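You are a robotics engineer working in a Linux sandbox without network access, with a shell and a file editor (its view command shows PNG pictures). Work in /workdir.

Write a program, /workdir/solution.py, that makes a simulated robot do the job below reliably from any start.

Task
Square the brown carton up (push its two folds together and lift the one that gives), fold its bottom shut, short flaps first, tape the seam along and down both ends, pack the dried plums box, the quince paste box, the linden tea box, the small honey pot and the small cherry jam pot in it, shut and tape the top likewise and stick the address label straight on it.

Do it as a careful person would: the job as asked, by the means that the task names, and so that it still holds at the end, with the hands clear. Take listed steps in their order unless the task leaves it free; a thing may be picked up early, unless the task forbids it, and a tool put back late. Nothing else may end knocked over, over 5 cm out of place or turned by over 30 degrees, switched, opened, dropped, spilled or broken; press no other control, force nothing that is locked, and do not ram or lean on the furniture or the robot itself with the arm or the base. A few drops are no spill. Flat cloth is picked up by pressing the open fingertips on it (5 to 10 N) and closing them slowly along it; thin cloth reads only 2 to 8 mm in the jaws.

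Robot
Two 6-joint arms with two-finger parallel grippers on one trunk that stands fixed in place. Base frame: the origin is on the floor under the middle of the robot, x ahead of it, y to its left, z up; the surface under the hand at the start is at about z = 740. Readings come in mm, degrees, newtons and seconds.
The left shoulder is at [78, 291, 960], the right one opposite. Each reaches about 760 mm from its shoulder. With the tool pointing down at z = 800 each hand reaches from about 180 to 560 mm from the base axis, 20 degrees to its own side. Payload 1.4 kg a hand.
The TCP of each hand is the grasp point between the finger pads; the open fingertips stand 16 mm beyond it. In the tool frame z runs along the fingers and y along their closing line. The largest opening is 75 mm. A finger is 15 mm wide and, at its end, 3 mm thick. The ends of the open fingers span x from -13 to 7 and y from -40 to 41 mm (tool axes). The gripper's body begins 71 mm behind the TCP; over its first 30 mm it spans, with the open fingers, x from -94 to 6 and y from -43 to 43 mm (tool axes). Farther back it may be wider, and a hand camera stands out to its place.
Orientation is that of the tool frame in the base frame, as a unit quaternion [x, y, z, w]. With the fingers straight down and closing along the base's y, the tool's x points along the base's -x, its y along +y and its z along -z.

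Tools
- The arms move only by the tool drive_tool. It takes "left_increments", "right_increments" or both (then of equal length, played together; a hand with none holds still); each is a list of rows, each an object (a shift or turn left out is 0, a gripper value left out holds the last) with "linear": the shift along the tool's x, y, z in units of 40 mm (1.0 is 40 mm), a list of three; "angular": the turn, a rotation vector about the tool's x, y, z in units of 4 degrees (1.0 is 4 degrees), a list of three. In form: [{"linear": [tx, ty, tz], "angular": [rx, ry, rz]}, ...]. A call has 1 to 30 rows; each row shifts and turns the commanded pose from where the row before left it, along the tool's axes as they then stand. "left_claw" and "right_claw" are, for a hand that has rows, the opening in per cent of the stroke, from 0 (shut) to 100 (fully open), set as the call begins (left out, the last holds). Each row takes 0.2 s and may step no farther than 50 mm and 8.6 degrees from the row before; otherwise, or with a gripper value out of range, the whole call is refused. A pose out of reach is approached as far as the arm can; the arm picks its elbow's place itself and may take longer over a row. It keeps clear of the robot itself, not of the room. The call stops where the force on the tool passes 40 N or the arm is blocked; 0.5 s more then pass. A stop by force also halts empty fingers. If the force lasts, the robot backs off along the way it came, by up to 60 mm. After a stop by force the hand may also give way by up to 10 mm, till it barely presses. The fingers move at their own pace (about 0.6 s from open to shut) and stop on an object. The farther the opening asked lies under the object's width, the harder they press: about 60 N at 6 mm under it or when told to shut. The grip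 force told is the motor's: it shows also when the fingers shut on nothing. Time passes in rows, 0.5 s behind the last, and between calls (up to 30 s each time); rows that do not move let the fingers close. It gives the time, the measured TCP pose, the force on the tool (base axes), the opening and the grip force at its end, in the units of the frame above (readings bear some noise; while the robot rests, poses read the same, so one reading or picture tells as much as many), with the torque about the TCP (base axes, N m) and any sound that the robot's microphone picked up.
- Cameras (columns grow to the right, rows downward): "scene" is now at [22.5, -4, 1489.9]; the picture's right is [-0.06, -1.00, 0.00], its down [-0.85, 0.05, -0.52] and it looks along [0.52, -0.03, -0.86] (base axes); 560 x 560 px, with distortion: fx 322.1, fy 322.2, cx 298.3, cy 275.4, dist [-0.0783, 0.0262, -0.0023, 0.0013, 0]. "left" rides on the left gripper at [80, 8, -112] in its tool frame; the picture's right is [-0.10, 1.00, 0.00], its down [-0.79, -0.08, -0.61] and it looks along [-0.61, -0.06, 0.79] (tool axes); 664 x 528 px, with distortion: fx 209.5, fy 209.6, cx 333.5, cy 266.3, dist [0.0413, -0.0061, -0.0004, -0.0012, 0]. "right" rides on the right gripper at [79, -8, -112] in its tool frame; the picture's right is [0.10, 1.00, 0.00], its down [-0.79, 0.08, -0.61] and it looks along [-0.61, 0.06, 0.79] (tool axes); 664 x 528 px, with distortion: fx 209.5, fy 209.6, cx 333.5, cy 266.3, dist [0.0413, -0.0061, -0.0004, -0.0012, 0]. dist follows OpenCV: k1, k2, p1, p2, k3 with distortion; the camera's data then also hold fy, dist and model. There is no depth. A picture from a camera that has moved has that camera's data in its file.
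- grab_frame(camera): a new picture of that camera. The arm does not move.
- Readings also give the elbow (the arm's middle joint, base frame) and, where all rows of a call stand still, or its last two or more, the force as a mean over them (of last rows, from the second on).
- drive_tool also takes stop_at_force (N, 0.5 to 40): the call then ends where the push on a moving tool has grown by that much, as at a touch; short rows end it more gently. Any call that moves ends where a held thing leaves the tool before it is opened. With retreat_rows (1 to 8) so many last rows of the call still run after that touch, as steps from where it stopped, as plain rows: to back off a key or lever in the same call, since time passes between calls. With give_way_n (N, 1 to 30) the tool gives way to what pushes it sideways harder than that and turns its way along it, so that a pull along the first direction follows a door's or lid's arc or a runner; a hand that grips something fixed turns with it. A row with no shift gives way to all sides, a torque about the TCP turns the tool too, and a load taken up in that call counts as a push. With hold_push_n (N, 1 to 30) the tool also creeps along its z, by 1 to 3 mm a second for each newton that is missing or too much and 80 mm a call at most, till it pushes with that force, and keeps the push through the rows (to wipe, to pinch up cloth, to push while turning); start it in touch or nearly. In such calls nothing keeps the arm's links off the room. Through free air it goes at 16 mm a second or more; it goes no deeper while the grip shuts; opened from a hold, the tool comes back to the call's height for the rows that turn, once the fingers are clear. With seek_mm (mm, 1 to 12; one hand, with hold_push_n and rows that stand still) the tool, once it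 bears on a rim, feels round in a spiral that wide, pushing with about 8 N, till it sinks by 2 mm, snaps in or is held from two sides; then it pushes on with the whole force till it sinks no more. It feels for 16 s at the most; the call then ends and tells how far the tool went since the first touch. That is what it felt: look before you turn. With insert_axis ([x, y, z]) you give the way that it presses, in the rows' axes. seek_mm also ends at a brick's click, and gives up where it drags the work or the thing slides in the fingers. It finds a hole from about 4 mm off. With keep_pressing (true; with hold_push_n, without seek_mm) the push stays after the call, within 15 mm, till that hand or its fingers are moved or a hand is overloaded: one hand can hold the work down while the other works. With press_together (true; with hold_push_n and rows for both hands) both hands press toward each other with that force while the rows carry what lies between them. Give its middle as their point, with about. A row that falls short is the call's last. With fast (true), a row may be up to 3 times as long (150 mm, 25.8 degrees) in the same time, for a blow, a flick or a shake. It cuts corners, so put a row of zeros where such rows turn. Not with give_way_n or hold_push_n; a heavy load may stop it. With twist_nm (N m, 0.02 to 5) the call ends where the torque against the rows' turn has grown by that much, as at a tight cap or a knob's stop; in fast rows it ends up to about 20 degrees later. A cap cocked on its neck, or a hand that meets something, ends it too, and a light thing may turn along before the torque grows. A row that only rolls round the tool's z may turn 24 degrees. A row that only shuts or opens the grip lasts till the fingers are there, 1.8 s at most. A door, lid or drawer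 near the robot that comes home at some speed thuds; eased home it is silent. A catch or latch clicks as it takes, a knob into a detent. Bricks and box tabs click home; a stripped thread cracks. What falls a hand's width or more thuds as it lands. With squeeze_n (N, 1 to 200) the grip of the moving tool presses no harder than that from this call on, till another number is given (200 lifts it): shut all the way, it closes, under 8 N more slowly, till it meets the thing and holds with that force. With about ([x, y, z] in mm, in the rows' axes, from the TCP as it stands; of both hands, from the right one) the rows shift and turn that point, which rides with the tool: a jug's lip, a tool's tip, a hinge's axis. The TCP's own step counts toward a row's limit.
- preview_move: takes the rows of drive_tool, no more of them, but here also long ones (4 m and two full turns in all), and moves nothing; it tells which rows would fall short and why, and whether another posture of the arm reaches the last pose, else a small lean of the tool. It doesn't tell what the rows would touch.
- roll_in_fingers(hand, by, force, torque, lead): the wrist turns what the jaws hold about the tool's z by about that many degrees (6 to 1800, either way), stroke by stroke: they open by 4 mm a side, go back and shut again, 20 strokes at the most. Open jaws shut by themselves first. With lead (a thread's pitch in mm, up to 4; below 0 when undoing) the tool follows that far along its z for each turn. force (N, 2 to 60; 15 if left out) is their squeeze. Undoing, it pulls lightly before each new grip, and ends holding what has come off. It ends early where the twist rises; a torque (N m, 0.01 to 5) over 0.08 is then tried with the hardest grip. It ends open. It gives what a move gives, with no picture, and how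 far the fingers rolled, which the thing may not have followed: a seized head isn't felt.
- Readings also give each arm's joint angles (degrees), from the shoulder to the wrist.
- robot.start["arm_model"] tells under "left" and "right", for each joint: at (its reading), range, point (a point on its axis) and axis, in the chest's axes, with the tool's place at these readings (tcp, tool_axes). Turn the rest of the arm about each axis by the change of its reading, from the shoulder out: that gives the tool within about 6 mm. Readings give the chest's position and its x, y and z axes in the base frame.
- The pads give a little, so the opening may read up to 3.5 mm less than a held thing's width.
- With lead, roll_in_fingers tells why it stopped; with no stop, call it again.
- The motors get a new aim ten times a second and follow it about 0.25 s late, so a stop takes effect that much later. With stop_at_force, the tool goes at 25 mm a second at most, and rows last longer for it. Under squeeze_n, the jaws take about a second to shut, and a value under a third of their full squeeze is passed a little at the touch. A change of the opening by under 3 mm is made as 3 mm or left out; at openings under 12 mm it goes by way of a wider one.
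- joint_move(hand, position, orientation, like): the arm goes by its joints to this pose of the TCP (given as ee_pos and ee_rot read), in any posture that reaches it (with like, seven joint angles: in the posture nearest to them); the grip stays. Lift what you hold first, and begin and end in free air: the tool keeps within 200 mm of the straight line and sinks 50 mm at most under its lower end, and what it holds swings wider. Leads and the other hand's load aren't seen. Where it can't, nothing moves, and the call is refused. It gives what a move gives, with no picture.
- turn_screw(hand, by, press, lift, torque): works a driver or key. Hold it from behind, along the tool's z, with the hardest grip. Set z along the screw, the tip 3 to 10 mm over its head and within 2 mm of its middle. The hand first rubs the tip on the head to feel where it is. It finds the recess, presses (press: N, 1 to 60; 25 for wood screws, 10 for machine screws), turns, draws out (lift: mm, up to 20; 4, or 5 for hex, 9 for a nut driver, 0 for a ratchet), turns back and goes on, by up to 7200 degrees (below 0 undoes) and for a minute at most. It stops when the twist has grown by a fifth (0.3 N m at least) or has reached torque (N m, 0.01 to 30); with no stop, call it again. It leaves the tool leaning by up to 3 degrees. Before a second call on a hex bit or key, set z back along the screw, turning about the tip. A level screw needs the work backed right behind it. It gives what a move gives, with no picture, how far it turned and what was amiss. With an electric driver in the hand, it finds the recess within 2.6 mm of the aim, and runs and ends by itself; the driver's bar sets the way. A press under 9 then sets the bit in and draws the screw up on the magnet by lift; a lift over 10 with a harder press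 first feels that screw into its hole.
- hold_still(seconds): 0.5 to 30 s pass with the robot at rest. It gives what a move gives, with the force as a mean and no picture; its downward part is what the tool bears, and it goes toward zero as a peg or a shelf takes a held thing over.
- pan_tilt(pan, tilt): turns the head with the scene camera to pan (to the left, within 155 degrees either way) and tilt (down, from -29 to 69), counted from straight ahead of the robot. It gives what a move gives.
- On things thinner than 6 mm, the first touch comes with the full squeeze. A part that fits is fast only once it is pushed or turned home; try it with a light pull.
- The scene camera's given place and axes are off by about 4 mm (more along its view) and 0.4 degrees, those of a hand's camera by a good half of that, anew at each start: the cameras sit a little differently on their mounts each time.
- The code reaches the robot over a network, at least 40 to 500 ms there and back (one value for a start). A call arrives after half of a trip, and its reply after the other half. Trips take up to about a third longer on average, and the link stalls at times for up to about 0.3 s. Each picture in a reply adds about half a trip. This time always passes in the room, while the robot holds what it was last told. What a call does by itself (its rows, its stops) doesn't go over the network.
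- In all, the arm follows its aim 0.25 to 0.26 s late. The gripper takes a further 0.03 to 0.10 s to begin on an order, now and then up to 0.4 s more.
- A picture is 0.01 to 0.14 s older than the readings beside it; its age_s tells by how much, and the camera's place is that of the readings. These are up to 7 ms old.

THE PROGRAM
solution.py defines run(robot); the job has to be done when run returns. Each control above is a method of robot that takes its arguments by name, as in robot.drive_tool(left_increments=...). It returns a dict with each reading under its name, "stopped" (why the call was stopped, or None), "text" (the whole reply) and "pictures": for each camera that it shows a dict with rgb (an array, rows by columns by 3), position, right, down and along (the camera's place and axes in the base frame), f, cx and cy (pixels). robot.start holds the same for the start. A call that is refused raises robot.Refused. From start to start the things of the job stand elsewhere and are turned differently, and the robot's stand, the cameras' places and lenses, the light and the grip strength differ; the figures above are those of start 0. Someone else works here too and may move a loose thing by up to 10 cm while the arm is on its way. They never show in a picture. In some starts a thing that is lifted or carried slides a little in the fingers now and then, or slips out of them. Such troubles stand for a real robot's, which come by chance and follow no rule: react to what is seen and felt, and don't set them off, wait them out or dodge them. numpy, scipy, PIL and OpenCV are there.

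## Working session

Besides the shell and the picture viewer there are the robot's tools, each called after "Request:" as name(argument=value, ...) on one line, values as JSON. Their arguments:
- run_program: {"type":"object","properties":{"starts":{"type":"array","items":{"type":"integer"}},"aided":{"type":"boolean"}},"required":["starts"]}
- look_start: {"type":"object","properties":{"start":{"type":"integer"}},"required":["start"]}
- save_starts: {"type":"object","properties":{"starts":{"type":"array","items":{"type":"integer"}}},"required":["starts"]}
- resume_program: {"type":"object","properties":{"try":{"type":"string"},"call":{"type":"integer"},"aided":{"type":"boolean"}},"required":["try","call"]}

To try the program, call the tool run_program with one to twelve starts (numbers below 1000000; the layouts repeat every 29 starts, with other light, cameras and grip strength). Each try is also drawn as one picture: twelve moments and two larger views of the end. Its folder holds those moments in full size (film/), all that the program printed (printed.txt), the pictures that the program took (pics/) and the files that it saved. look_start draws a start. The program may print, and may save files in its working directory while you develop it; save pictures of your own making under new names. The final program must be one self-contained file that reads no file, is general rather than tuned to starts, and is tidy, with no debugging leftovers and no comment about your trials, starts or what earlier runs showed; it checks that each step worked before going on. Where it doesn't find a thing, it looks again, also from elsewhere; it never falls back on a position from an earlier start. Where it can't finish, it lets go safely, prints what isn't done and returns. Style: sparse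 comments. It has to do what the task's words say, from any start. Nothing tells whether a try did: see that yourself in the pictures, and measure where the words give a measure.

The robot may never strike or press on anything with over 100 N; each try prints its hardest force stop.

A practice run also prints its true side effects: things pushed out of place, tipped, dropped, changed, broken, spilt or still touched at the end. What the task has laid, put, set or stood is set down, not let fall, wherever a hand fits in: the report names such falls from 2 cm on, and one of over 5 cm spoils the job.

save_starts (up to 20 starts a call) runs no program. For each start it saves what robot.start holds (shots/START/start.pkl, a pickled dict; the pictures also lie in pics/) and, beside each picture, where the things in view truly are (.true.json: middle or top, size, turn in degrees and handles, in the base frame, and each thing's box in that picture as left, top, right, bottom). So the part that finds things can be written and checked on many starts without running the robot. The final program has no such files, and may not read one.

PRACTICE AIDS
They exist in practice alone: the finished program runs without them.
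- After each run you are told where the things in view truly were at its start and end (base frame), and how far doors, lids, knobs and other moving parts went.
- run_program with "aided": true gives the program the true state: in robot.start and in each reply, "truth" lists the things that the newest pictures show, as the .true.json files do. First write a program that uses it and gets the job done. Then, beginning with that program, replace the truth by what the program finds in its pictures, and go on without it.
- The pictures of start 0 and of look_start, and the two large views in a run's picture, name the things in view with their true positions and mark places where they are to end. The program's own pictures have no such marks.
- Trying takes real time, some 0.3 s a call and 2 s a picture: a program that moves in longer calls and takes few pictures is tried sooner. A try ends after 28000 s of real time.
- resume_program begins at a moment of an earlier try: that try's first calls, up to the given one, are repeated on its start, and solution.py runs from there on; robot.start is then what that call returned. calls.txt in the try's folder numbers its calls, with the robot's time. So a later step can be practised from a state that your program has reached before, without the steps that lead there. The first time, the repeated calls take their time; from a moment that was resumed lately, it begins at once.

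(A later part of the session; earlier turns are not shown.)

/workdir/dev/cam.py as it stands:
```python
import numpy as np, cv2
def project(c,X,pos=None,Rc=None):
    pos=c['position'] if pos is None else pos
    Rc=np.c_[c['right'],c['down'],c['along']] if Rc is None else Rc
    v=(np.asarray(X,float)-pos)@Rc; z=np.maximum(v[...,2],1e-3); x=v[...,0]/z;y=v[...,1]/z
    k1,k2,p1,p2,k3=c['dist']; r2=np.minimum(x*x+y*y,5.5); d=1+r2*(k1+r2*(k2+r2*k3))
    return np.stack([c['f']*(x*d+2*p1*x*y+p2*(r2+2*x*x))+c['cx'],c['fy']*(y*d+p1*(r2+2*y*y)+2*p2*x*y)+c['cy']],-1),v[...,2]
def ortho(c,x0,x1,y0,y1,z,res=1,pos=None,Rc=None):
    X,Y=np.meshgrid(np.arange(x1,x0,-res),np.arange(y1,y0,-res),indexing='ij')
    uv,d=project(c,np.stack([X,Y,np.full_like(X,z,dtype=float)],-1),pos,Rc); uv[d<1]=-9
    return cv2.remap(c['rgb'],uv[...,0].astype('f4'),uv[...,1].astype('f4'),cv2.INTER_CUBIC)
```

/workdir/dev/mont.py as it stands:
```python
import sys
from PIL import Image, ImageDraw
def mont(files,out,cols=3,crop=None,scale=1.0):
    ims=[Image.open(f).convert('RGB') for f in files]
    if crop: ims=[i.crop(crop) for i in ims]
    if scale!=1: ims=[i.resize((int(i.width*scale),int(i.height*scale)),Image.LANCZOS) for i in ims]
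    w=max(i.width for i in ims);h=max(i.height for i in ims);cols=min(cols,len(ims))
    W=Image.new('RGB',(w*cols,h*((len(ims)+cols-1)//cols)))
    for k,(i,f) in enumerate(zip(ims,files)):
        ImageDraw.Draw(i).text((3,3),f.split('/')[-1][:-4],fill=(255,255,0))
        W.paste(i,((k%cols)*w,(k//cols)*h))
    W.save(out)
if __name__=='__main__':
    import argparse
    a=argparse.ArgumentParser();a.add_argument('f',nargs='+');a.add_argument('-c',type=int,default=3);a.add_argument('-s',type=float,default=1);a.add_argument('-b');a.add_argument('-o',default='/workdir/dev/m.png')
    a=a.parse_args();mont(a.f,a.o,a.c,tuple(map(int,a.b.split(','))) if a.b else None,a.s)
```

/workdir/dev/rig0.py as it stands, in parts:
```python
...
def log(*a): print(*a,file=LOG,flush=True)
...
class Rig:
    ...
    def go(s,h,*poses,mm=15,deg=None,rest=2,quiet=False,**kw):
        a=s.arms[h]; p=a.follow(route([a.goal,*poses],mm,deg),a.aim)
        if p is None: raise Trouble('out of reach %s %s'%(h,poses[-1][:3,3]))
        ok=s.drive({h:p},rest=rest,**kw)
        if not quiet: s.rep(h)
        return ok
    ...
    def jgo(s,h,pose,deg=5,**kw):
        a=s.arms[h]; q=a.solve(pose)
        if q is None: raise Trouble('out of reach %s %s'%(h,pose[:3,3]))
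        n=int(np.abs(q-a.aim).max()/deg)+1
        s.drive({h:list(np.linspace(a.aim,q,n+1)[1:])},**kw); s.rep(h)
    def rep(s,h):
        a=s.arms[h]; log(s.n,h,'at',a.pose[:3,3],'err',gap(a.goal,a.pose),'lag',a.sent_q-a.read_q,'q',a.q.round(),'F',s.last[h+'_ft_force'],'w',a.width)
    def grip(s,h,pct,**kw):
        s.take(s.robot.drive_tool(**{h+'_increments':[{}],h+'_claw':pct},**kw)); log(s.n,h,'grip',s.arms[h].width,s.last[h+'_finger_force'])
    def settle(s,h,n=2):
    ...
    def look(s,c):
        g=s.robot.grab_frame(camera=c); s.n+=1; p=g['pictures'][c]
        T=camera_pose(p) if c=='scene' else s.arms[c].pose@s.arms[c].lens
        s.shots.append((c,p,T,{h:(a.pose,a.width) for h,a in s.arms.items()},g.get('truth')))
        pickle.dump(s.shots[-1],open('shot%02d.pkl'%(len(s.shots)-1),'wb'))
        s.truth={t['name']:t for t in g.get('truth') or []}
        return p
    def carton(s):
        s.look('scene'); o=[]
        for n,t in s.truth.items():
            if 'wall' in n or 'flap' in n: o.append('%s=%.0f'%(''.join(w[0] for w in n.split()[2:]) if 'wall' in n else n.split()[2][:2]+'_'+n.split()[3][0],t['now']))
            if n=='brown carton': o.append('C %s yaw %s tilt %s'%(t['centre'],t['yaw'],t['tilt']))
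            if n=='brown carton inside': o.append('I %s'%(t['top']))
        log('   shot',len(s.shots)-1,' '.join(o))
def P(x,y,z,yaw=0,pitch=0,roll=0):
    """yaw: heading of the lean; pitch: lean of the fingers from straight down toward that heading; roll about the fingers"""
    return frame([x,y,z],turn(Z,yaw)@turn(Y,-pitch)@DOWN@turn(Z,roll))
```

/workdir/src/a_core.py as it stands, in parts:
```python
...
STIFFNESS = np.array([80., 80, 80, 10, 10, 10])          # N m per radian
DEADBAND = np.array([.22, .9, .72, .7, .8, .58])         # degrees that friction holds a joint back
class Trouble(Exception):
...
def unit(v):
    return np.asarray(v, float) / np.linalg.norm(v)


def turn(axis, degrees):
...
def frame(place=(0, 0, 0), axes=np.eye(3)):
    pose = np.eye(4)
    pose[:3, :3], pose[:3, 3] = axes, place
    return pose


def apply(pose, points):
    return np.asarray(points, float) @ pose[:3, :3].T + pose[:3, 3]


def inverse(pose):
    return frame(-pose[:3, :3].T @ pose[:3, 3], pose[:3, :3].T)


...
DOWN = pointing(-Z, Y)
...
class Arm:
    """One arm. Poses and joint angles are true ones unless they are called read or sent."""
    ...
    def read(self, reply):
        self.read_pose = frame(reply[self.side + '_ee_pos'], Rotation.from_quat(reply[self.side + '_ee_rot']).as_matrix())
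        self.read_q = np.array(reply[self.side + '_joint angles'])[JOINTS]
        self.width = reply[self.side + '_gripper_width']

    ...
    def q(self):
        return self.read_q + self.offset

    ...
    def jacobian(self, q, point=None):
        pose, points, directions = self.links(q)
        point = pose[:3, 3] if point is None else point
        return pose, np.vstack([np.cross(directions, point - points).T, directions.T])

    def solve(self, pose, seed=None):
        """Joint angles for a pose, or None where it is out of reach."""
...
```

View /workdir/dev/m.png

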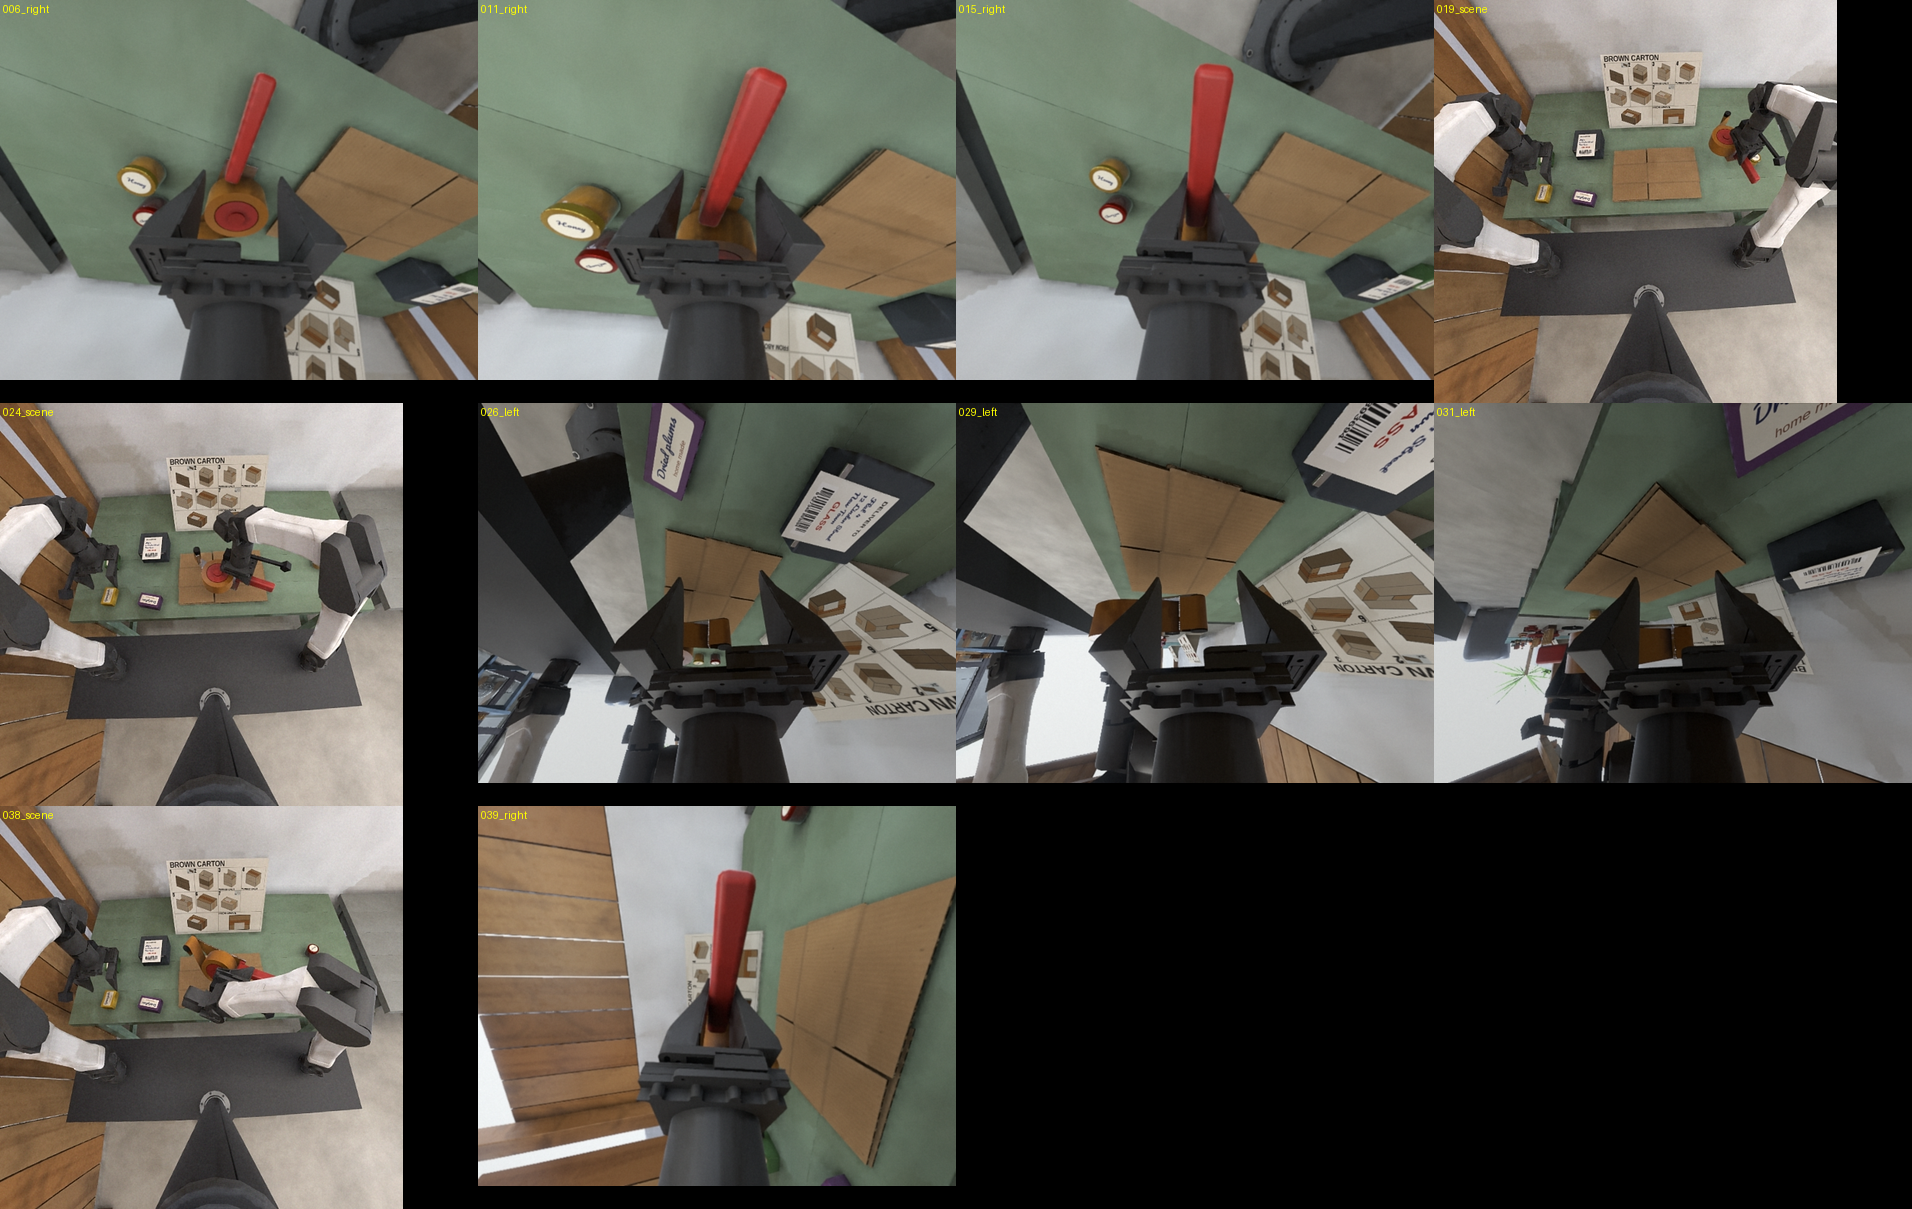

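```bash
cd /workdir
cat >> dev/rig0.py <<'E'
def viewpose(a,cam,target,ok=lambda T:True):
    best=None
    d=unit(np.array(target,float)-cam)
    for up in(25,32,18,38):
        v=np.array([0,-np.sin(np.radians(up)),np.cos(np.radians(up))])
        R0=Rotation.align_vectors([d],[v])[0].as_matrix()
        for r in range(0,360,10):
            T=frame(cam,turn(d,r)@R0)@inverse(a.lens); q=a.solve(T)
            if q is None or not ok(T): continue
            sc=np.abs((q-[0,35,85,30,90,0])*[0,.3,.3,.5,1,.5]).sum()-T[2,3]*.5
            if best is None or sc<best[0]: best=(sc,T)
        if best: return best[1]
    raise Trouble('no view')
E
cat > solution.py <<'E'
import sys; sys.path.insert(0,'/workdir/dev')
from rig0 import *
def run(robot):
    b=Rig(robot)
    b.go('left',P(300,330,960),mm=25)
    b.go('right',P(390,-361,850,2),P(390,-361,768,2),mm=15); b.settle('right')
    b.grip('right',0); b.grip('left',0)
    b.go('right',P(390,-361,880,2),P(370,-170,880,90),P(370,-170,800,90),mm=15); b.settle('right',3); b.look('scene'); log(b.truth.get('red tape gun'))
    tip=np.array([370,35,800.])
    for cam in([370,40,960],[370,130,900],[450,80,920],[290,40,910]):
        try:
            T=viewpose(b.left,np.array(cam,float),tip,lambda T:T[2,3]>850 and T[1,3]>20)
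            b.jgo('left',T); b.look('left')
        except Trouble as e: log(e)
    b.go('left',P(300,330,960),mm=25)
    for s in(1,-1):
        G=P(350,-150,900,90)@frame(axes=turn(X,70*s))
        try:
            b.jgo('right',P(370,-170,900,90))
            b.jgo('right',G); b.settle('right',2)
            T=viewpose(b.left,np.array([350,100,1030.]),[350,40,900],lambda T:T[2,3]>950 and T[1,3]>40)
            b.jgo('left',T); b.look('left'); b.go('left',P(300,330,960),mm=25)
        except Trouble as e: log(e)
E
```

```text
(no output)
```

Request:
run_program(starts=[12])

```text
start 12: the program ran to its end; ended at 51 s after 20 calls; force stops 0; side effects: sk tape gun is still touched; picture: runs/007_start12/film.png
truly, at the start (base frame, mm): brown carton middle [440.0, 25.0, 742.0], turned -90.0 degrees; dried plums box middle [327.0, 244.0, 758.0], turned 77.0 degrees; brown carton inside top [395.0, 25.0, 818.0], turned -90.0 degrees; quince paste box middle [357.0, 420.0, 754.0], turned -6.0 degrees; linden tea box middle [530.0, 435.0, 760.0], turned -176.0 degrees; small honey pot middle [483.0, -488.0, 761.0], turned 83.0 degrees; small cherry jam pot middle [563.0, -473.0, 761.0], turned 130.0 degrees; address label middle [550.0, 240.0, 815.0], turned -90.0 degrees; red tape gun middle [456.0, -341.0, 769.0], turned 2.0 degrees; brown carton left bottom flap middle [355.0, 60.0, 748.0], turned to 0.0 degrees (shut 90.0, open 0.0); brown carton front bottom flap middle [351.0, 25.0, 742.0], turned to 0.0 degrees (shut 90.0, open 0.0); brown carton left wall middle [440.0, 60.0, 748.0], turned to 2.0 degrees (shut 90.0, open 0.0); brown carton right bottom flap middle [355.0, -160.0, 744.0], turned to -0.0 degrees (shut 90.0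, open 0.0); brown carton left top flap middle [525.0, 60.0, 748.0], turned to 0.0 degrees (shut 90.0, open 0.0); brown carton back bottom flap middle [351.0, -125.0, 751.0], turned to 0.0 degrees (shut 90.0, open 0.0); label feeder middle [576.0, 240.0, 777.0], turned -90.0 degrees
truly, at the end (base frame, mm): dried plums box middle [327.0, 244.0, 758.0], turned 77.0 degrees; brown carton inside top [395.0, 25.0, 818.0], turned -90.0 degrees; quince paste box middle [357.0, 420.0, 754.0], turned -6.0 degrees; linden tea box middle [530.0, 435.0, 760.0], turned -176.0 degrees; small honey pot middle [483.0, -488.0, 761.0], turned 83.0 degrees; small cherry jam pot middle [563.0, -473.0, 761.0], turned 130.0 degrees; address label middle [550.0, 240.0, 815.0], turned -90.0 degrees; red tape gun middle [369.0, -104.0, 904.0], turned 89.0 degrees; brown carton back bottom flap middle [351.0, -125.0, 751.0], turned to 0.0 degrees (shut 90.0, open 0.0); brown carton back wall middle [440.0, -125.0, 751.0], turned to 178.0 degrees (shut 90.0, open 0.0); brown carton right wall middle [440.0, -160.0, 744.0], turned to 2.0 degrees (shut 90.0, open 0.0); brown carton right top flap middle [525.0, -160.0, 744.0], turned to -0.0 degrees (shut 90.0, open 0.0); brown carton back top flap middle [529.0, -125.0, 751.0], turned to 0.0 degrees (shut 90.0, open 0.0); brown carton front bottom flap middle [351.0, 25.0, 742.0], turned to 0.0 degrees (shut 90.0, open 0.0); brown carton left bottom flap middle [355.0, 60.0, 748.0], turned to 0.0 degrees (shut 90.0, open 0.0); brown carton left wall middle [440.0, 60.0, 748.0], turned to 2.0 degrees (shut 90.0, open 0.0)
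truly, parts that move: brown carton left bottom flap turns from 90 (shut) to 0 (open) degrees: 0 at the start, 0 to 0 on the way, 0 at the end; brown carton front bottom flap turns from 90 (shut) to 0 (open) degrees: 0 at the start, 0 to 0 on the way, 0 at the end; brown carton left wall turns from 90 (shut) to 0 (open) degrees: 2 at the start, 2 to 2 on the way, 2 at the end; brown carton right bottom flap turns from 90 (shut) to 0 (open) degrees: -0 at the start, -0 to -0 on the way, -0 at the end; brown carton left top flap turns from 90 (shut) to 0 (open) degrees: 0 at the start, 0 to 0 on the way, 0 at the end; brown carton back bottom flap turns from 90 (shut) to 0 (open) degrees: 0 at the start, 0 to 0 on the way, 0 at the end; brown carton right wall turns from 90 (shut) to 0 (open) degrees: 2 at the start, 2 to 2 on the way, 2 at the end; brown carton back wall turns from 90 (shut) to 0 (open) degrees: 178 at the start, 178 to 178 on the way, 178 at the end
```

```bash
cd /workdir; R=$(ls -d runs/* | tail -1); grep -v ' at ' $R/log.txt | cut -c1-260; python3 dev/mont.py $(ls $R/pics/*left.png | grep -v 000_) -c 3 -s 1.5 -b 160,0,520,320
```

```text
5 right grip 21.8 59.6
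6 left grip 0.0 45.6
None
no view
no view
no view
no view
out of reach right [ 350. -150.  900.]
```

View /workdir/dev/m.png

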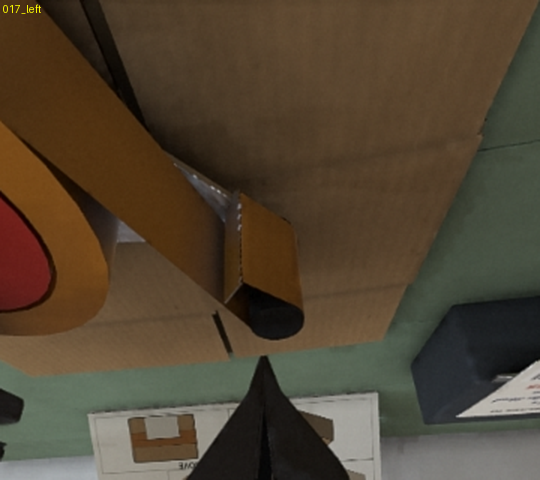

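```bash
cd /workdir; cat > dev/view.py <<'E'
import sys; sys.path[:0]=['/workdir/src','/workdir/dev']
from a_core import *
from cam import project
import pickle
from PIL import Image, ImageDraw
def plane(c,T,F,u0,u1,v0,v1,res=.25,grid=10,w=0):
    """orthophoto of plane F (u right, v up)"""
    U,V=np.meshgrid(np.arange(u0,u1,res),np.arange(v1,v0,-res))
    uv,d=project(c,apply(F,np.stack([U,V,U*0+w],-1)),T[:3,3],T[:3,:3]); uv[d<1]=-9
    im=Image.fromarray(cv2.remap(c['rgb'],uv[...,0].astype('f4'),uv[...,1].astype('f4'),cv2.INTER_CUBIC));D=ImageDraw.Draw(im)
    for u in range(int(np.ceil(u0/grid)*grid),u1,grid):
        D.text(((u-u0)/res-6,0),str(u),fill=(255,255,0))
        for v in range(int(np.ceil(v0/grid)*grid),v1,grid):
            D.ellipse([(u-u0)/res-1,(v1-v)/res-1,(u-u0)/res+1,(v1-v)/res+1],fill=(0,255,255))
            if u<u0+grid: D.text((0,(v1-v)/res-5),str(v),fill=(255,255,0))
    return np.array(im)
E
python3 - <<'E'
import sys; sys.path[:0]=['/workdir/dev']
from view import *
np.set_printoptions(precision=1,suppress=True)
c,p,T,arms,_=pickle.load(open('runs/007_start12/shot01.pkl','rb'))
G=arms['right'][0]@frame(axes=DOWN); print(G,T[:3,3])
p['rgb']=np.clip(p['rgb']*1.7,0,255).astype('u1')
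Image.fromarray(plane(p,T,G,120,250,-40,80,.16,10,25)).save('dev/m.png')
E
```

```text
[[  -0.    -1.    -0.   373. ]
 [   1.    -0.    -0.  -168. ]
 [   0.    -0.     1.   800.6]
 [   0.     0.     0.     1. ]] [287.9  39.7 909.5]
```

View /workdir/dev/m.png

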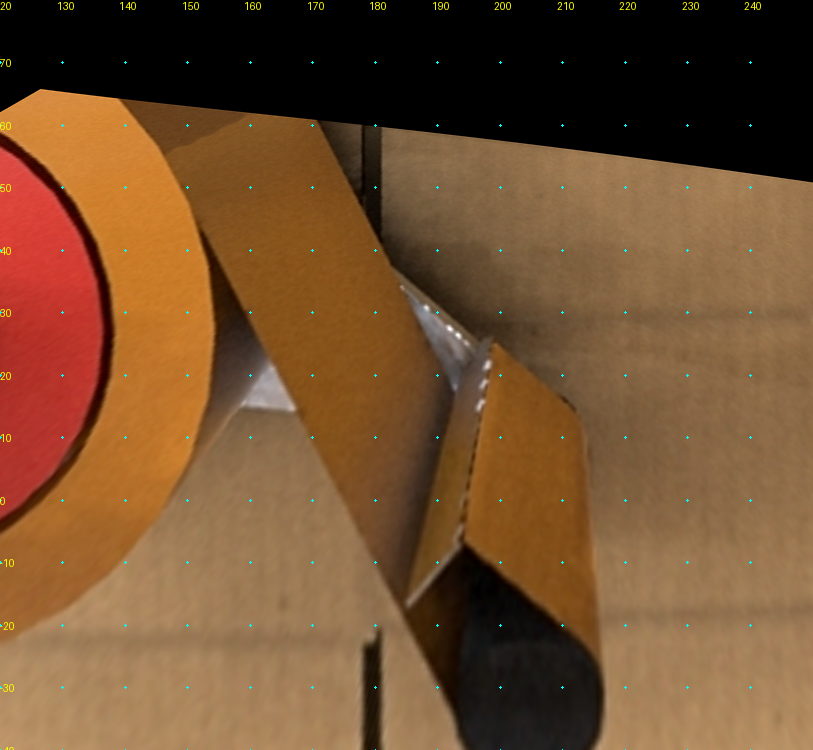

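```bash
cd /workdir
cat > solution.py <<'E'
import sys; sys.path.insert(0,'/workdir/dev')
from rig0 import *
def run(robot):
    b=Rig(robot)
    b.grip('left',0)
    b.go('right',P(400,-200,900,0,30,0),mm=25)
    for cam,tg in(([330,-10,960],[370,-200,950]),):
        T=viewpose(b.left,np.array(cam,float),tg,lambda T:T[2,3]>830 and T[1,3]>-110); b.jgo('left',T); b.look('left')
        b.go('right',P(400,-200,900,60,30,0),mm=25); b.look('left')
    b.go('left',P(400,200,900),mm=25)
    L=lambda y,z,l: frame([440,y,z],turn(X,-l)@DOWN)
    b.go('left',L(150,800,25),L(145,757,25),mm=10); b.settle('left')
    R=lambda y,z,p: P(440,y,z,90,p)
    b.go('right',R(-262,860,20),R(-262,761,20),mm=12); b.settle('right'); b.carton()
    b.go('right',R(-225,761,20),mm=4); b.rep('left'); b.carton()
    for a in(10,20,35,50,65,80,90,100):
        r=150-10
        b.go('right',R(-85-r*np.cos(np.radians(a))-5,755+r*np.sin(np.radians(a))*.9,20+a*.25),mm=6); b.rep('left'); b.carton()
    b.look('left');b.look('right')
    b.go('right',R(-200,900,40),mm=6); b.carton()
    robot.hold_still(seconds=10); b.carton()
E
```

```text
(no output)
```

Request:
run_program(starts=[12], aided=true)

```text
start 12: the program ran to its end; ended at 81 s after 38 calls; force stops 0; side effects: sk address feed is still touched; picture: runs/008_start12/film.png
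truly, at the start (base frame, mm): brown carton middle [440.0, 25.0, 742.0], turned -90.0 degrees; dried plums box middle [327.0, 244.0, 758.0], turned 77.0 degrees; brown carton inside top [395.0, 25.0, 818.0], turned -90.0 degrees; quince paste box middle [357.0, 420.0, 754.0], turned -6.0 degrees; linden tea box middle [530.0, 435.0, 760.0], turned -176.0 degrees; small honey pot middle [483.0, -488.0, 761.0], turned 83.0 degrees; small cherry jam pot middle [563.0, -473.0, 761.0], turned 130.0 degrees; address label middle [550.0, 240.0, 815.0], turned -90.0 degrees; red tape gun middle [456.0, -341.0, 769.0], turned 2.0 degrees; brown carton left bottom flap middle [355.0, 60.0, 748.0], turned to 0.0 degrees (shut 90.0, open 0.0); brown carton front bottom flap middle [351.0, 25.0, 742.0], turned to 0.0 degrees (shut 90.0, open 0.0); brown carton left wall middle [440.0, 60.0, 748.0], turned to 2.0 degrees (shut 90.0, open 0.0); brown carton right bottom flap middle [355.0, -160.0, 744.0], turned to -0.0 degrees (shut 90.0, open 0.0); brown carton left top flap middle [525.0, 60.0, 748.0], turned to 0.0 degrees (shut 90.0, open 0.0); brown carton back bottom flap middle [351.0, -125.0, 751.0], turned to 0.0 degrees (shut 90.0, open 0.0); label feeder middle [576.0, 240.0, 777.0], turned -90.0 degrees
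truly, at the end (base frame, mm): brown carton middle [442.0, 40.0, 742.0], turned -92.0 degrees; dried plums box middle [327.0, 244.0, 758.0], turned 77.0 degrees; brown carton inside top [398.0, 41.0, 818.0], turned -92.0 degrees; quince paste box middle [357.0, 420.0, 754.0], turned -6.0 degrees; linden tea box middle [530.0, 435.0, 760.0], turned -176.0 degrees; small honey pot middle [483.0, -488.0, 761.0], turned 83.0 degrees; small cherry jam pot middle [563.0, -473.0, 761.0], turned 130.0 degrees; address label middle [550.0, 240.0, 815.0], turned -90.0 degrees; brown carton left wall middle [443.0, 75.0, 748.0], turned to 2.0 degrees (shut 90.0, open 0.0); brown carton left bottom flap middle [358.0, 78.0, 748.0], turned to 0.0 degrees (shut 90.0, open 0.0); brown carton left top flap middle [528.0, 73.0, 748.0], turned to 0.0 degrees (shut 90.0, open 0.0); brown carton front bottom flap middle [353.0, 43.0, 742.0], turned to 0.0 degrees (shut 90.0, open 0.0); brown carton front top flap middle [531.0, 38.0, 742.0], turned to 0.0 degrees (shut 90.0, open 0.0); brown carton right wall middle [437.0, -145.0, 744.0], turned to 2.0 degrees (shut 90.0, open 0.0); label feeder middle [576.0, 240.0, 777.0], turned -90.0 degrees; brown carton back wall middle [438.0, -110.0, 751.0], turned to 178.0 degrees (shut 90.0, open 0.0)
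truly, parts that move: brown carton left bottom flap turns from 90 (shut) to 0 (open) degrees: 0 at the start, 0 to 0 on the way, 0 at the end; brown carton front bottom flap turns from 90 (shut) to 0 (open) degrees: 0 at the start, 0 to 0 on the way, 0 at the end; brown carton left wall turns from 90 (shut) to 0 (open) degrees: 2 at the start, 2 to 2 on the way, 2 at the end; brown carton right bottom flap turns from 90 (shut) to 0 (open) degrees: -0 at the start, -0 to -0 on the way, -0 at the end; brown carton left top flap turns from 90 (shut) to 0 (open) degrees: 0 at the start, 0 to 0 on the way, 0 at the end; brown carton back bottom flap turns from 90 (shut) to 0 (open) degrees: 0 at the start, 0 to 0 on the way, 0 at the end; brown carton right wall turns from 90 (shut) to 0 (open) degrees: 2 at the start, 2 to 2 on the way, 2 at the end; brown carton back wall turns from 90 (shut) to 0 (open) degrees: 178 at the start, 178 to 178 on the way, 178 at the end
```

```bash
cd /workdir; R=$(ls -d runs/* | tail -1); cat $R/log.txt | sed 's/ q \[.*\] F/ F/' | cut -c1-170 | tail -n +8; python3 dev/mont.py $(ls $R/pics/*scene.png | grep -v 000_ | sed -n '2p;4p;6p;8p;10p;11p') -c 3 -s 1.3 -b 170,100,450,320 -o dev/m2.png;  python3 dev/mont.py $(ls $R/pics/*left.png | grep -v 000_ | head -2) -c 2 -b 100,0,560,330; python3 -c "
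from PIL import Image
a=Image.open('dev/m.png');b=Image.open('dev/m2.png');W=Image.new('RGB',(max(a.width,b.width),a.height+b.height));W.paste(a,(0,0));W.paste(b,(0,a.height));W.save('dev/m.png')"
```

```text
11 right at [ 442.3 -261.5  763.7] err [ 2.3  0.5  2.7  0.3 -0.8  0.7] lag [-0.2  1.4  0.6 -0.5  1.1  0.1] F [-0.6, 0.8, 3.2] w 75.1
13 right at [ 442.  -261.6  762.1] err [ 2.   0.4  1.1  0.3 -0.4 -0.1] lag [-0.2  1.5 -0.5  0.8  1.5  1.3] F [-4.9, 1.0, 2.6] w 75.1
   shot 2 I [395.0, 25.0, 818.0] lw=2 rw=2 le_t=0 le_b=0 ri_b=-0 bw=178 fr_t=0 fr_b=0
15 right at [ 440.9 -229.7  759.5] err [ 0.9 -4.7 -1.5 -1.1  0.2 -1. ] lag [ 0.5  1.1 -0.5 -0.6  0.1  0.4] F [-4.1, -2.1, 2.2] w 75.1
15 left at [439.5 145.2 772.3] err [-0.5  0.2 15.3 -0.5 -0.   0.3] lag [ 0.5  7.7  0.7 -6.9  1.4  0.5] F [-16.5, 5.6, 26.7] w 0.0
   shot 3 I [398.0, 39.0, 819.0] lw=2 rw=2 le_b=0 le_t=0 bw=178 ri_b=-0 fr_b=0 fr_t=0
17 right at [ 434.4 -229.7  769.7] err [-5.6 -1.8 -7.2 -0.7  1.6 -0.8] lag [-0.3 -1.4 -0.9  0.6 -0.8 -0.8] F [0.3, 1.7, -3.0] w 75.1
17 left at [439.5 144.9 772.4] err [-0.5 -0.1 15.4 -0.6  0.1  0.2] lag [ 0.5  7.7  0.7 -6.9  1.4  0.5] F [-16.1, 4.9, 26.5] w 0.0
   shot 4 I [398.0, 41.0, 818.0] lw=2 rw=2 le_b=0 le_t=0 bw=178 ri_b=-0 fr_b=0 fr_t=0
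19 right at [ 434.7 -223.5  791.6] err [-5.2 -2.  -6.5 -0.7  1.3 -0.6] lag [-0.3 -1.1 -1.2  0.8 -0.9 -0.5] F [0.2, -0.1, -2.7] w 75.1
19 left at [439.5 144.9 772.5] err [-0.5 -0.1 15.5 -0.6  0.1  0.2] lag [ 0.5  7.6  0.7 -6.9  1.5  0.5] F [-16.1, 4.6, 27.8] w 0.0
   shot 5 I [398.0, 41.0, 818.0] lw=2 rw=2 le_b=0 le_t=0 bw=178 ri_b=-0 fr_b=0 fr_t=0
21 right at [ 435.5 -208.7  819.1] err [-4.5 -4.  -8.2 -1.   1.8 -0.8] lag [ 0.5 -1.7 -0.7  0.2 -1.1  0.7] F [-0.1, -0.2, -3.7] w 75.1
21 left at [439.6 144.8 772.5] err [-0.4 -0.2 15.5 -0.6  0.1  0.4] lag [ 0.5  7.6  0.7 -6.9  1.5  0.5] F [-16.3, 5.5, 28.0] w 0.0
   shot 6 I [398.0, 41.0, 818.0] lw=2 rw=2 le_b=0 le_t=0 bw=178 ri_b=-0 fr_b=0 fr_t=0
23 right at [ 435.8 -182.7  843.7] err [-4.2 -2.7 -7.9 -1.   1.8 -0.7] lag [ 0.2 -1.5 -0.7  0.3 -1.   0.4] F [0.6, -0.4, -3.2] w 75.1
23 left at [439.5 144.6 772.6] err [-0.5 -0.4 15.6 -0.8  0.1  0.2] lag [ 0.5  7.6  0.8 -6.9  1.6  0.5] F [-16.1, 5.1, 25.9] w 0.0
   shot 7 I [398.0, 41.0, 818.0] lw=2 rw=2 le_b=0 le_t=0 bw=178 ri_b=-0 fr_b=0 fr_t=0 ba_t=0
25 right at [ 437.6 -152.9  860.5] err [-2.4 -3.8 -8.7 -0.9  1.4 -0.7] lag [ 0.4 -1.4 -1.  -0.6 -1.   0.7] F [0.5, -0.1, -3.0] w 75.1
25 left at [439.5 144.6 772.7] err [-0.5 -0.4 15.7 -0.8  0.1  0.2] lag [ 0.5  7.6  0.8 -6.9  1.6  0.5] F [-16.0, 5.8, 26.8] w 0.0
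   shot 8 I [398.0, 41.0, 818.0] lw=2 le_b=0 le_t=0 rw=2 bw=178 fr_b=0 fr_t=0 ri_b=-0 ba_t=0
27 right at [ 437.4 -118.2  869.5] err [-2.6 -3.9 -9.6 -1.3  1.5 -1. ] lag [ 0.3 -1.4 -1.1 -0.6 -1.2  0.3] F [0.5, 0.1, -3.5] w 75.1
27 left at [439.6 144.6 772.7] err [-0.4 -0.4 15.7 -0.9  0.2  0.3] lag [ 0.5  7.6  0.8 -7.   1.7  0.4] F [-15.2, 6.1, 26.8] w 0.0
   shot 9 I [398.0, 41.0, 818.0] lw=2 le_b=0 le_t=0 bw=178 rw=2 fr_b=0 fr_t=0 ba_b=0 ba_t=0
29 right at [439.9 -93.1 875.4] err [-0.1 -3.1 -5.6 -1.1  0.7 -0.9] lag [ 0.3  0.8 -0.8 -0.6 -1.2  0.7] F [-3.2, -1.7, 0.5] w 75.1
29 left at [439.6 144.5 772.8] err [-0.4 -0.5 15.8 -0.9  0.2  0.3] lag [ 0.5  7.6  0.8 -7.   1.7  0.4] F [-16.4, 4.5, 26.6] w 0.0
   shot 10 I [398.0, 41.0, 818.0] lw=2 le_b=0 le_t=0 bw=178 rw=2 fr_b=0 fr_t=0 ba_t=0 ba_b=0
31 right at [440.3 -69.7 875.3] err [ 0.3 -4.1 -3.8 -0.9  0.7 -0.7] lag [ 0.5  0.9  0.6 -1.3 -1.   1. ] F [-1.3, -0.5, 2.3] w 75.1
31 left at [439.4 144.8 773.1] err [-0.6 -0.2 16.1 -0.7  0.5  0.3] lag [ 0.5  7.4  1.3 -7.6  1.7  0.4] F [-17.6, 5.6, 26.5] w 0.0
   shot 11 I [398.0, 41.0, 818.0] lw=2 le_b=0 le_t=0 bw=178 fr_b=0 fr_t=0 rw=2 ba_t=0 ba_b=0
35 right at [ 436.9 -202.2  892.5] err [-3.1 -2.2 -7.5 -0.7  1.8 -0.6] lag [-0.1 -1.3 -0.7  0.3  0.6 -0.5] F [-0.1, 0.1, -3.1] w 75.1
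   shot 14 C [442.0, 40.0, 742.0] yaw -92.0 tilt 0 I [398.0, 41.0, 818.0] lw=2 le_b=0 le_t=0 fr_b=0 fr_t=0 bw=178
   shot 15 C [442.0, 40.0, 742.0] yaw -92.0 tilt 0 I [398.0, 41.0, 818.0] lw=2 le_b=0 le_t=0 fr_b=0 fr_t=0 bw=178
```

View /workdir/dev/m.png

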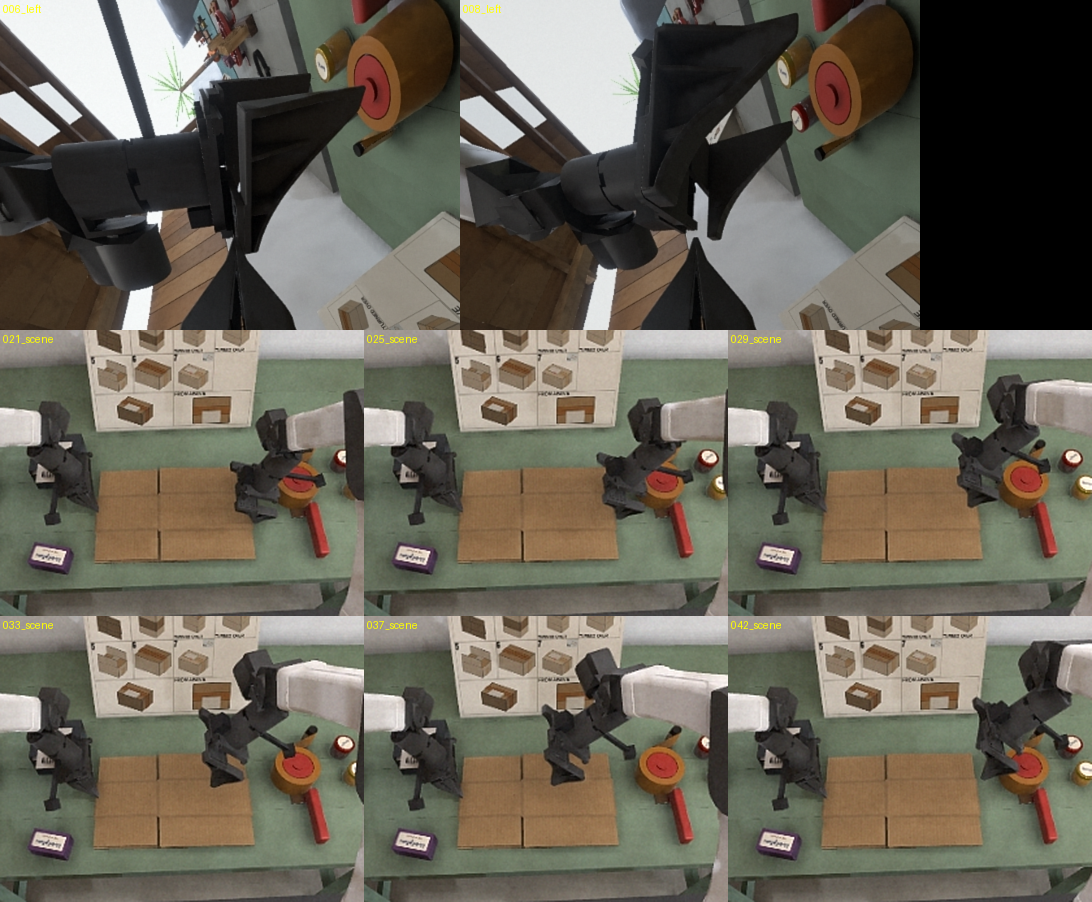

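```bash
cd /workdir; python3 - <<'E'
import sys; sys.path[:0]=['/workdir/dev']
from view import *
np.set_printoptions(precision=1,suppress=True)
c,p,T,arms,_=pickle.load(open('runs/008_start12/shot00.pkl','rb'))
G=arms['right'][0]; print(apply(inverse(G),T[:3,3]))
p['rgb']=np.clip(255*(p['rgb']/255.)**.55,0,255).astype('u1')
F=G@frame(axes=np.c_[Z,X,Y])
a=plane(p,T,F,-260,30,-150,40,.5,20,0); b=plane(p,T,F,-120,30,-150,40,.5,20,39)
c,p,T,arms,_=pickle.load(open('runs/007_start12/shot01.pkl','rb'))
p['rgb']=np.clip(255*(p['rgb']/255.)**.55,0,255).astype('u1')
d=plane(p,T,arms['left'][0]@frame(axes=np.c_[Y,Z,X]),-70,70,-160,30,.5,20,6)
Image.fromarray(np.hstack([a,b,d])).save('dev/m.png')
E
```

```text
[ 29.2 189.3 -90.6]
```

View /workdir/dev/m.png

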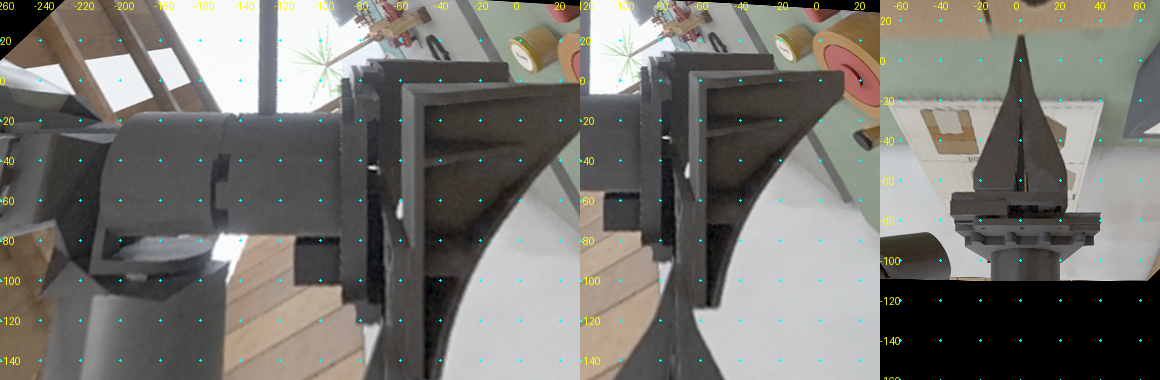

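```bash
cd /workdir
python3 - <<'E'
import re
s=open('/workdir/dev/rig0.py').read()
s=s.replace("""'lag',a.sent_q-a.read_q,'q',a.q.round(),'F',s.last[h+'_ft_force'],'w',a.width)""","""'F',s.force(h),'w',a.width,*(['lag',a.sent_q-a.read_q,'q',a.q.round()] if s.verbose else []))
    verbose=False
    def force(s,h):
        a=s.arms[h]; lag=a.sent_q-a.read_q-a.rub*DEADBAND*.7; Jm=a.jacobian(a.q)[1][:3].T/1000
        M=np.degrees(Jm/STIFFNESS[:,None])/DEADBAND[:,None]
        return np.linalg.lstsq(M,lag/DEADBAND,rcond=None)[0]
    def free(s,h): s.arms[h].lead=np.zeros(6)""")
open('/workdir/dev/rig0.py','w').write(s)
E
cat > solution.py <<'E'
import sys; sys.path.insert(0,'/workdir/dev')
from rig0 import *
def run(robot):
    b=Rig(robot)
    b.grip('left',0)
    b.go('left',P(380,180,900),mm=25)
    L=lambda y,z,l: frame([408,y,z],turn(X,-l)@DOWN)
    b.go('left',L(152,800,28),L(148,755,28),mm=10)
    R=lambda y,z,p: P(425,y,z,90,p)
    b.go('right',R(-262,860,20),R(-262,761,20),mm=12)
    b.go('right',R(-215,761,20),mm=4); b.rep('left'); b.carton()
    for a in(10,20,35,50,65,80,90,100):
        r=150-10
        b.go('right',R(-85-r*np.cos(np.radians(a))+12*max(0,1-a/40)-5,755+r*np.sin(np.radians(a))*.9,20+a*.25),mm=6); b.rep('left'); b.carton()
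    b.go('right',R(-200,900,40),mm=6); b.carton()
    robot.hold_still(seconds=10); b.carton()
E
cat > dev/last.sh <<'E'
#!/bin/bash
# usage: last.sh 'sed-selection of scene pics' [cols] [crop] [scale]
cd /workdir; R=$(ls -d runs/* | tail -1); echo $R; cut -c1-200 $R/log.txt | tail -n ${N:-60}; tail -5 $R/printed.txt
python3 dev/mont.py $(ls $R/pics/*${C:-scene}.png | grep -v 000_ | sed -n "${1:-p}") -c ${2:-3} -s ${4:-1.3} -b ${3:-170,80,450,320}
E
chmod +x dev/last.sh
```

```text
(no output)
```

Request:
run_program(starts=[12], aided=true)

```text
start 12: the program ran to its end; ended at 63 s after 27 calls; force stops 0; side effects: sk address is still touched; picture: runs/009_start12/film.png
truly, at the start (base frame, mm): brown carton middle [440.0, 25.0, 742.0], turned -90.0 degrees; dried plums box middle [327.0, 244.0, 758.0], turned 77.0 degrees; brown carton inside top [395.0, 25.0, 818.0], turned -90.0 degrees; quince paste box middle [357.0, 420.0, 754.0], turned -6.0 degrees; linden tea box middle [530.0, 435.0, 760.0], turned -176.0 degrees; small honey pot middle [483.0, -488.0, 761.0], turned 83.0 degrees; small cherry jam pot middle [563.0, -473.0, 761.0], turned 130.0 degrees; address label middle [550.0, 240.0, 815.0], turned -90.0 degrees; red tape gun middle [456.0, -341.0, 769.0], turned 2.0 degrees; brown carton left bottom flap middle [355.0, 60.0, 748.0], turned to 0.0 degrees (shut 90.0, open 0.0); brown carton front bottom flap middle [351.0, 25.0, 742.0], turned to 0.0 degrees (shut 90.0, open 0.0); brown carton left wall middle [440.0, 60.0, 748.0], turned to 2.0 degrees (shut 90.0, open 0.0); brown carton right bottom flap middle [355.0, -160.0, 744.0], turned to -0.0 degrees (shut 90.0, open 0.0); brown carton left top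 flap middle [525.0, 60.0, 748.0], turned to 0.0 degrees (shut 90.0, open 0.0); brown carton back bottom flap middle [351.0, -125.0, 751.0], turned to 0.0 degrees (shut 90.0, open 0.0); label feeder middle [576.0, 240.0, 777.0], turned -90.0 degrees
truly, at the end (base frame, mm): brown carton middle [437.0, 51.0, 742.0], turned -88.0 degrees; dried plums box middle [327.0, 244.0, 758.0], turned 77.0 degrees; brown carton inside top [393.0, 50.0, 818.0], turned -88.0 degrees; quince paste box middle [357.0, 420.0, 754.0], turned -6.0 degrees; linden tea box middle [530.0, 435.0, 760.0], turned -176.0 degrees; small honey pot middle [483.0, -488.0, 761.0], turned 83.0 degrees; small cherry jam pot middle [563.0, -473.0, 761.0], turned 130.0 degrees; address label middle [550.0, 240.0, 819.0], turned -90.0 degrees; brown carton left wall middle [436.0, 86.0, 748.0], turned to 2.0 degrees (shut 90.0, open 0.0); brown carton left bottom flap middle [352.0, 84.0, 748.0], turned to 0.0 degrees (shut 90.0, open 0.0); brown carton front bottom flap middle [349.0, 48.0, 742.0], turned to 0.0 degrees (shut 90.0, open 0.0); brown carton left top flap middle [521.0, 88.0, 748.0], turned to 0.0 degrees (shut 90.0, open 0.0); brown carton front top flap middle [526.0, 53.0, 742.0], turned to 0.0 degrees (shut 90.0, open 0.0); brown carton right wall middle [442.0, -134.0, 744.0], turned to 2.0 degrees (shut 90.0, open 0.0); brown carton back wall middle [442.0, -99.0, 751.0], turned to 178.0 degrees (shut 90.0, open 0.0); brown carton right bottom flap middle [358.0, -137.0, 744.0], turned to -0.0 degrees (shut 90.0, open 0.0)
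truly, parts that move: brown carton left bottom flap turns from 90 (shut) to 0 (open) degrees: 0 at the start, 0 to 0 on the way, 0 at the end; brown carton front bottom flap turns from 90 (shut) to 0 (open) degrees: 0 at the start, 0 to 0 on the way, 0 at the end; brown carton left wall turns from 90 (shut) to 0 (open) degrees: 2 at the start, 2 to 2 on the way, 2 at the end; brown carton right bottom flap turns from 90 (shut) to 0 (open) degrees: -0 at the start, -0 to -0 on the way, -0 at the end; brown carton left top flap turns from 90 (shut) to 0 (open) degrees: 0 at the start, 0 to 0 on the way, 0 at the end; brown carton back bottom flap turns from 90 (shut) to 0 (open) degrees: 0 at the start, 0 to 0 on the way, 0 at the end; brown carton front top flap turns from 90 (shut) to 0 (open) degrees: 0 at the start, 0 to 0 on the way, 0 at the end; brown carton back wall turns from 90 (shut) to 0 (open) degrees: 178 at the start, 178 to 178 on the way, 178 at the end
```

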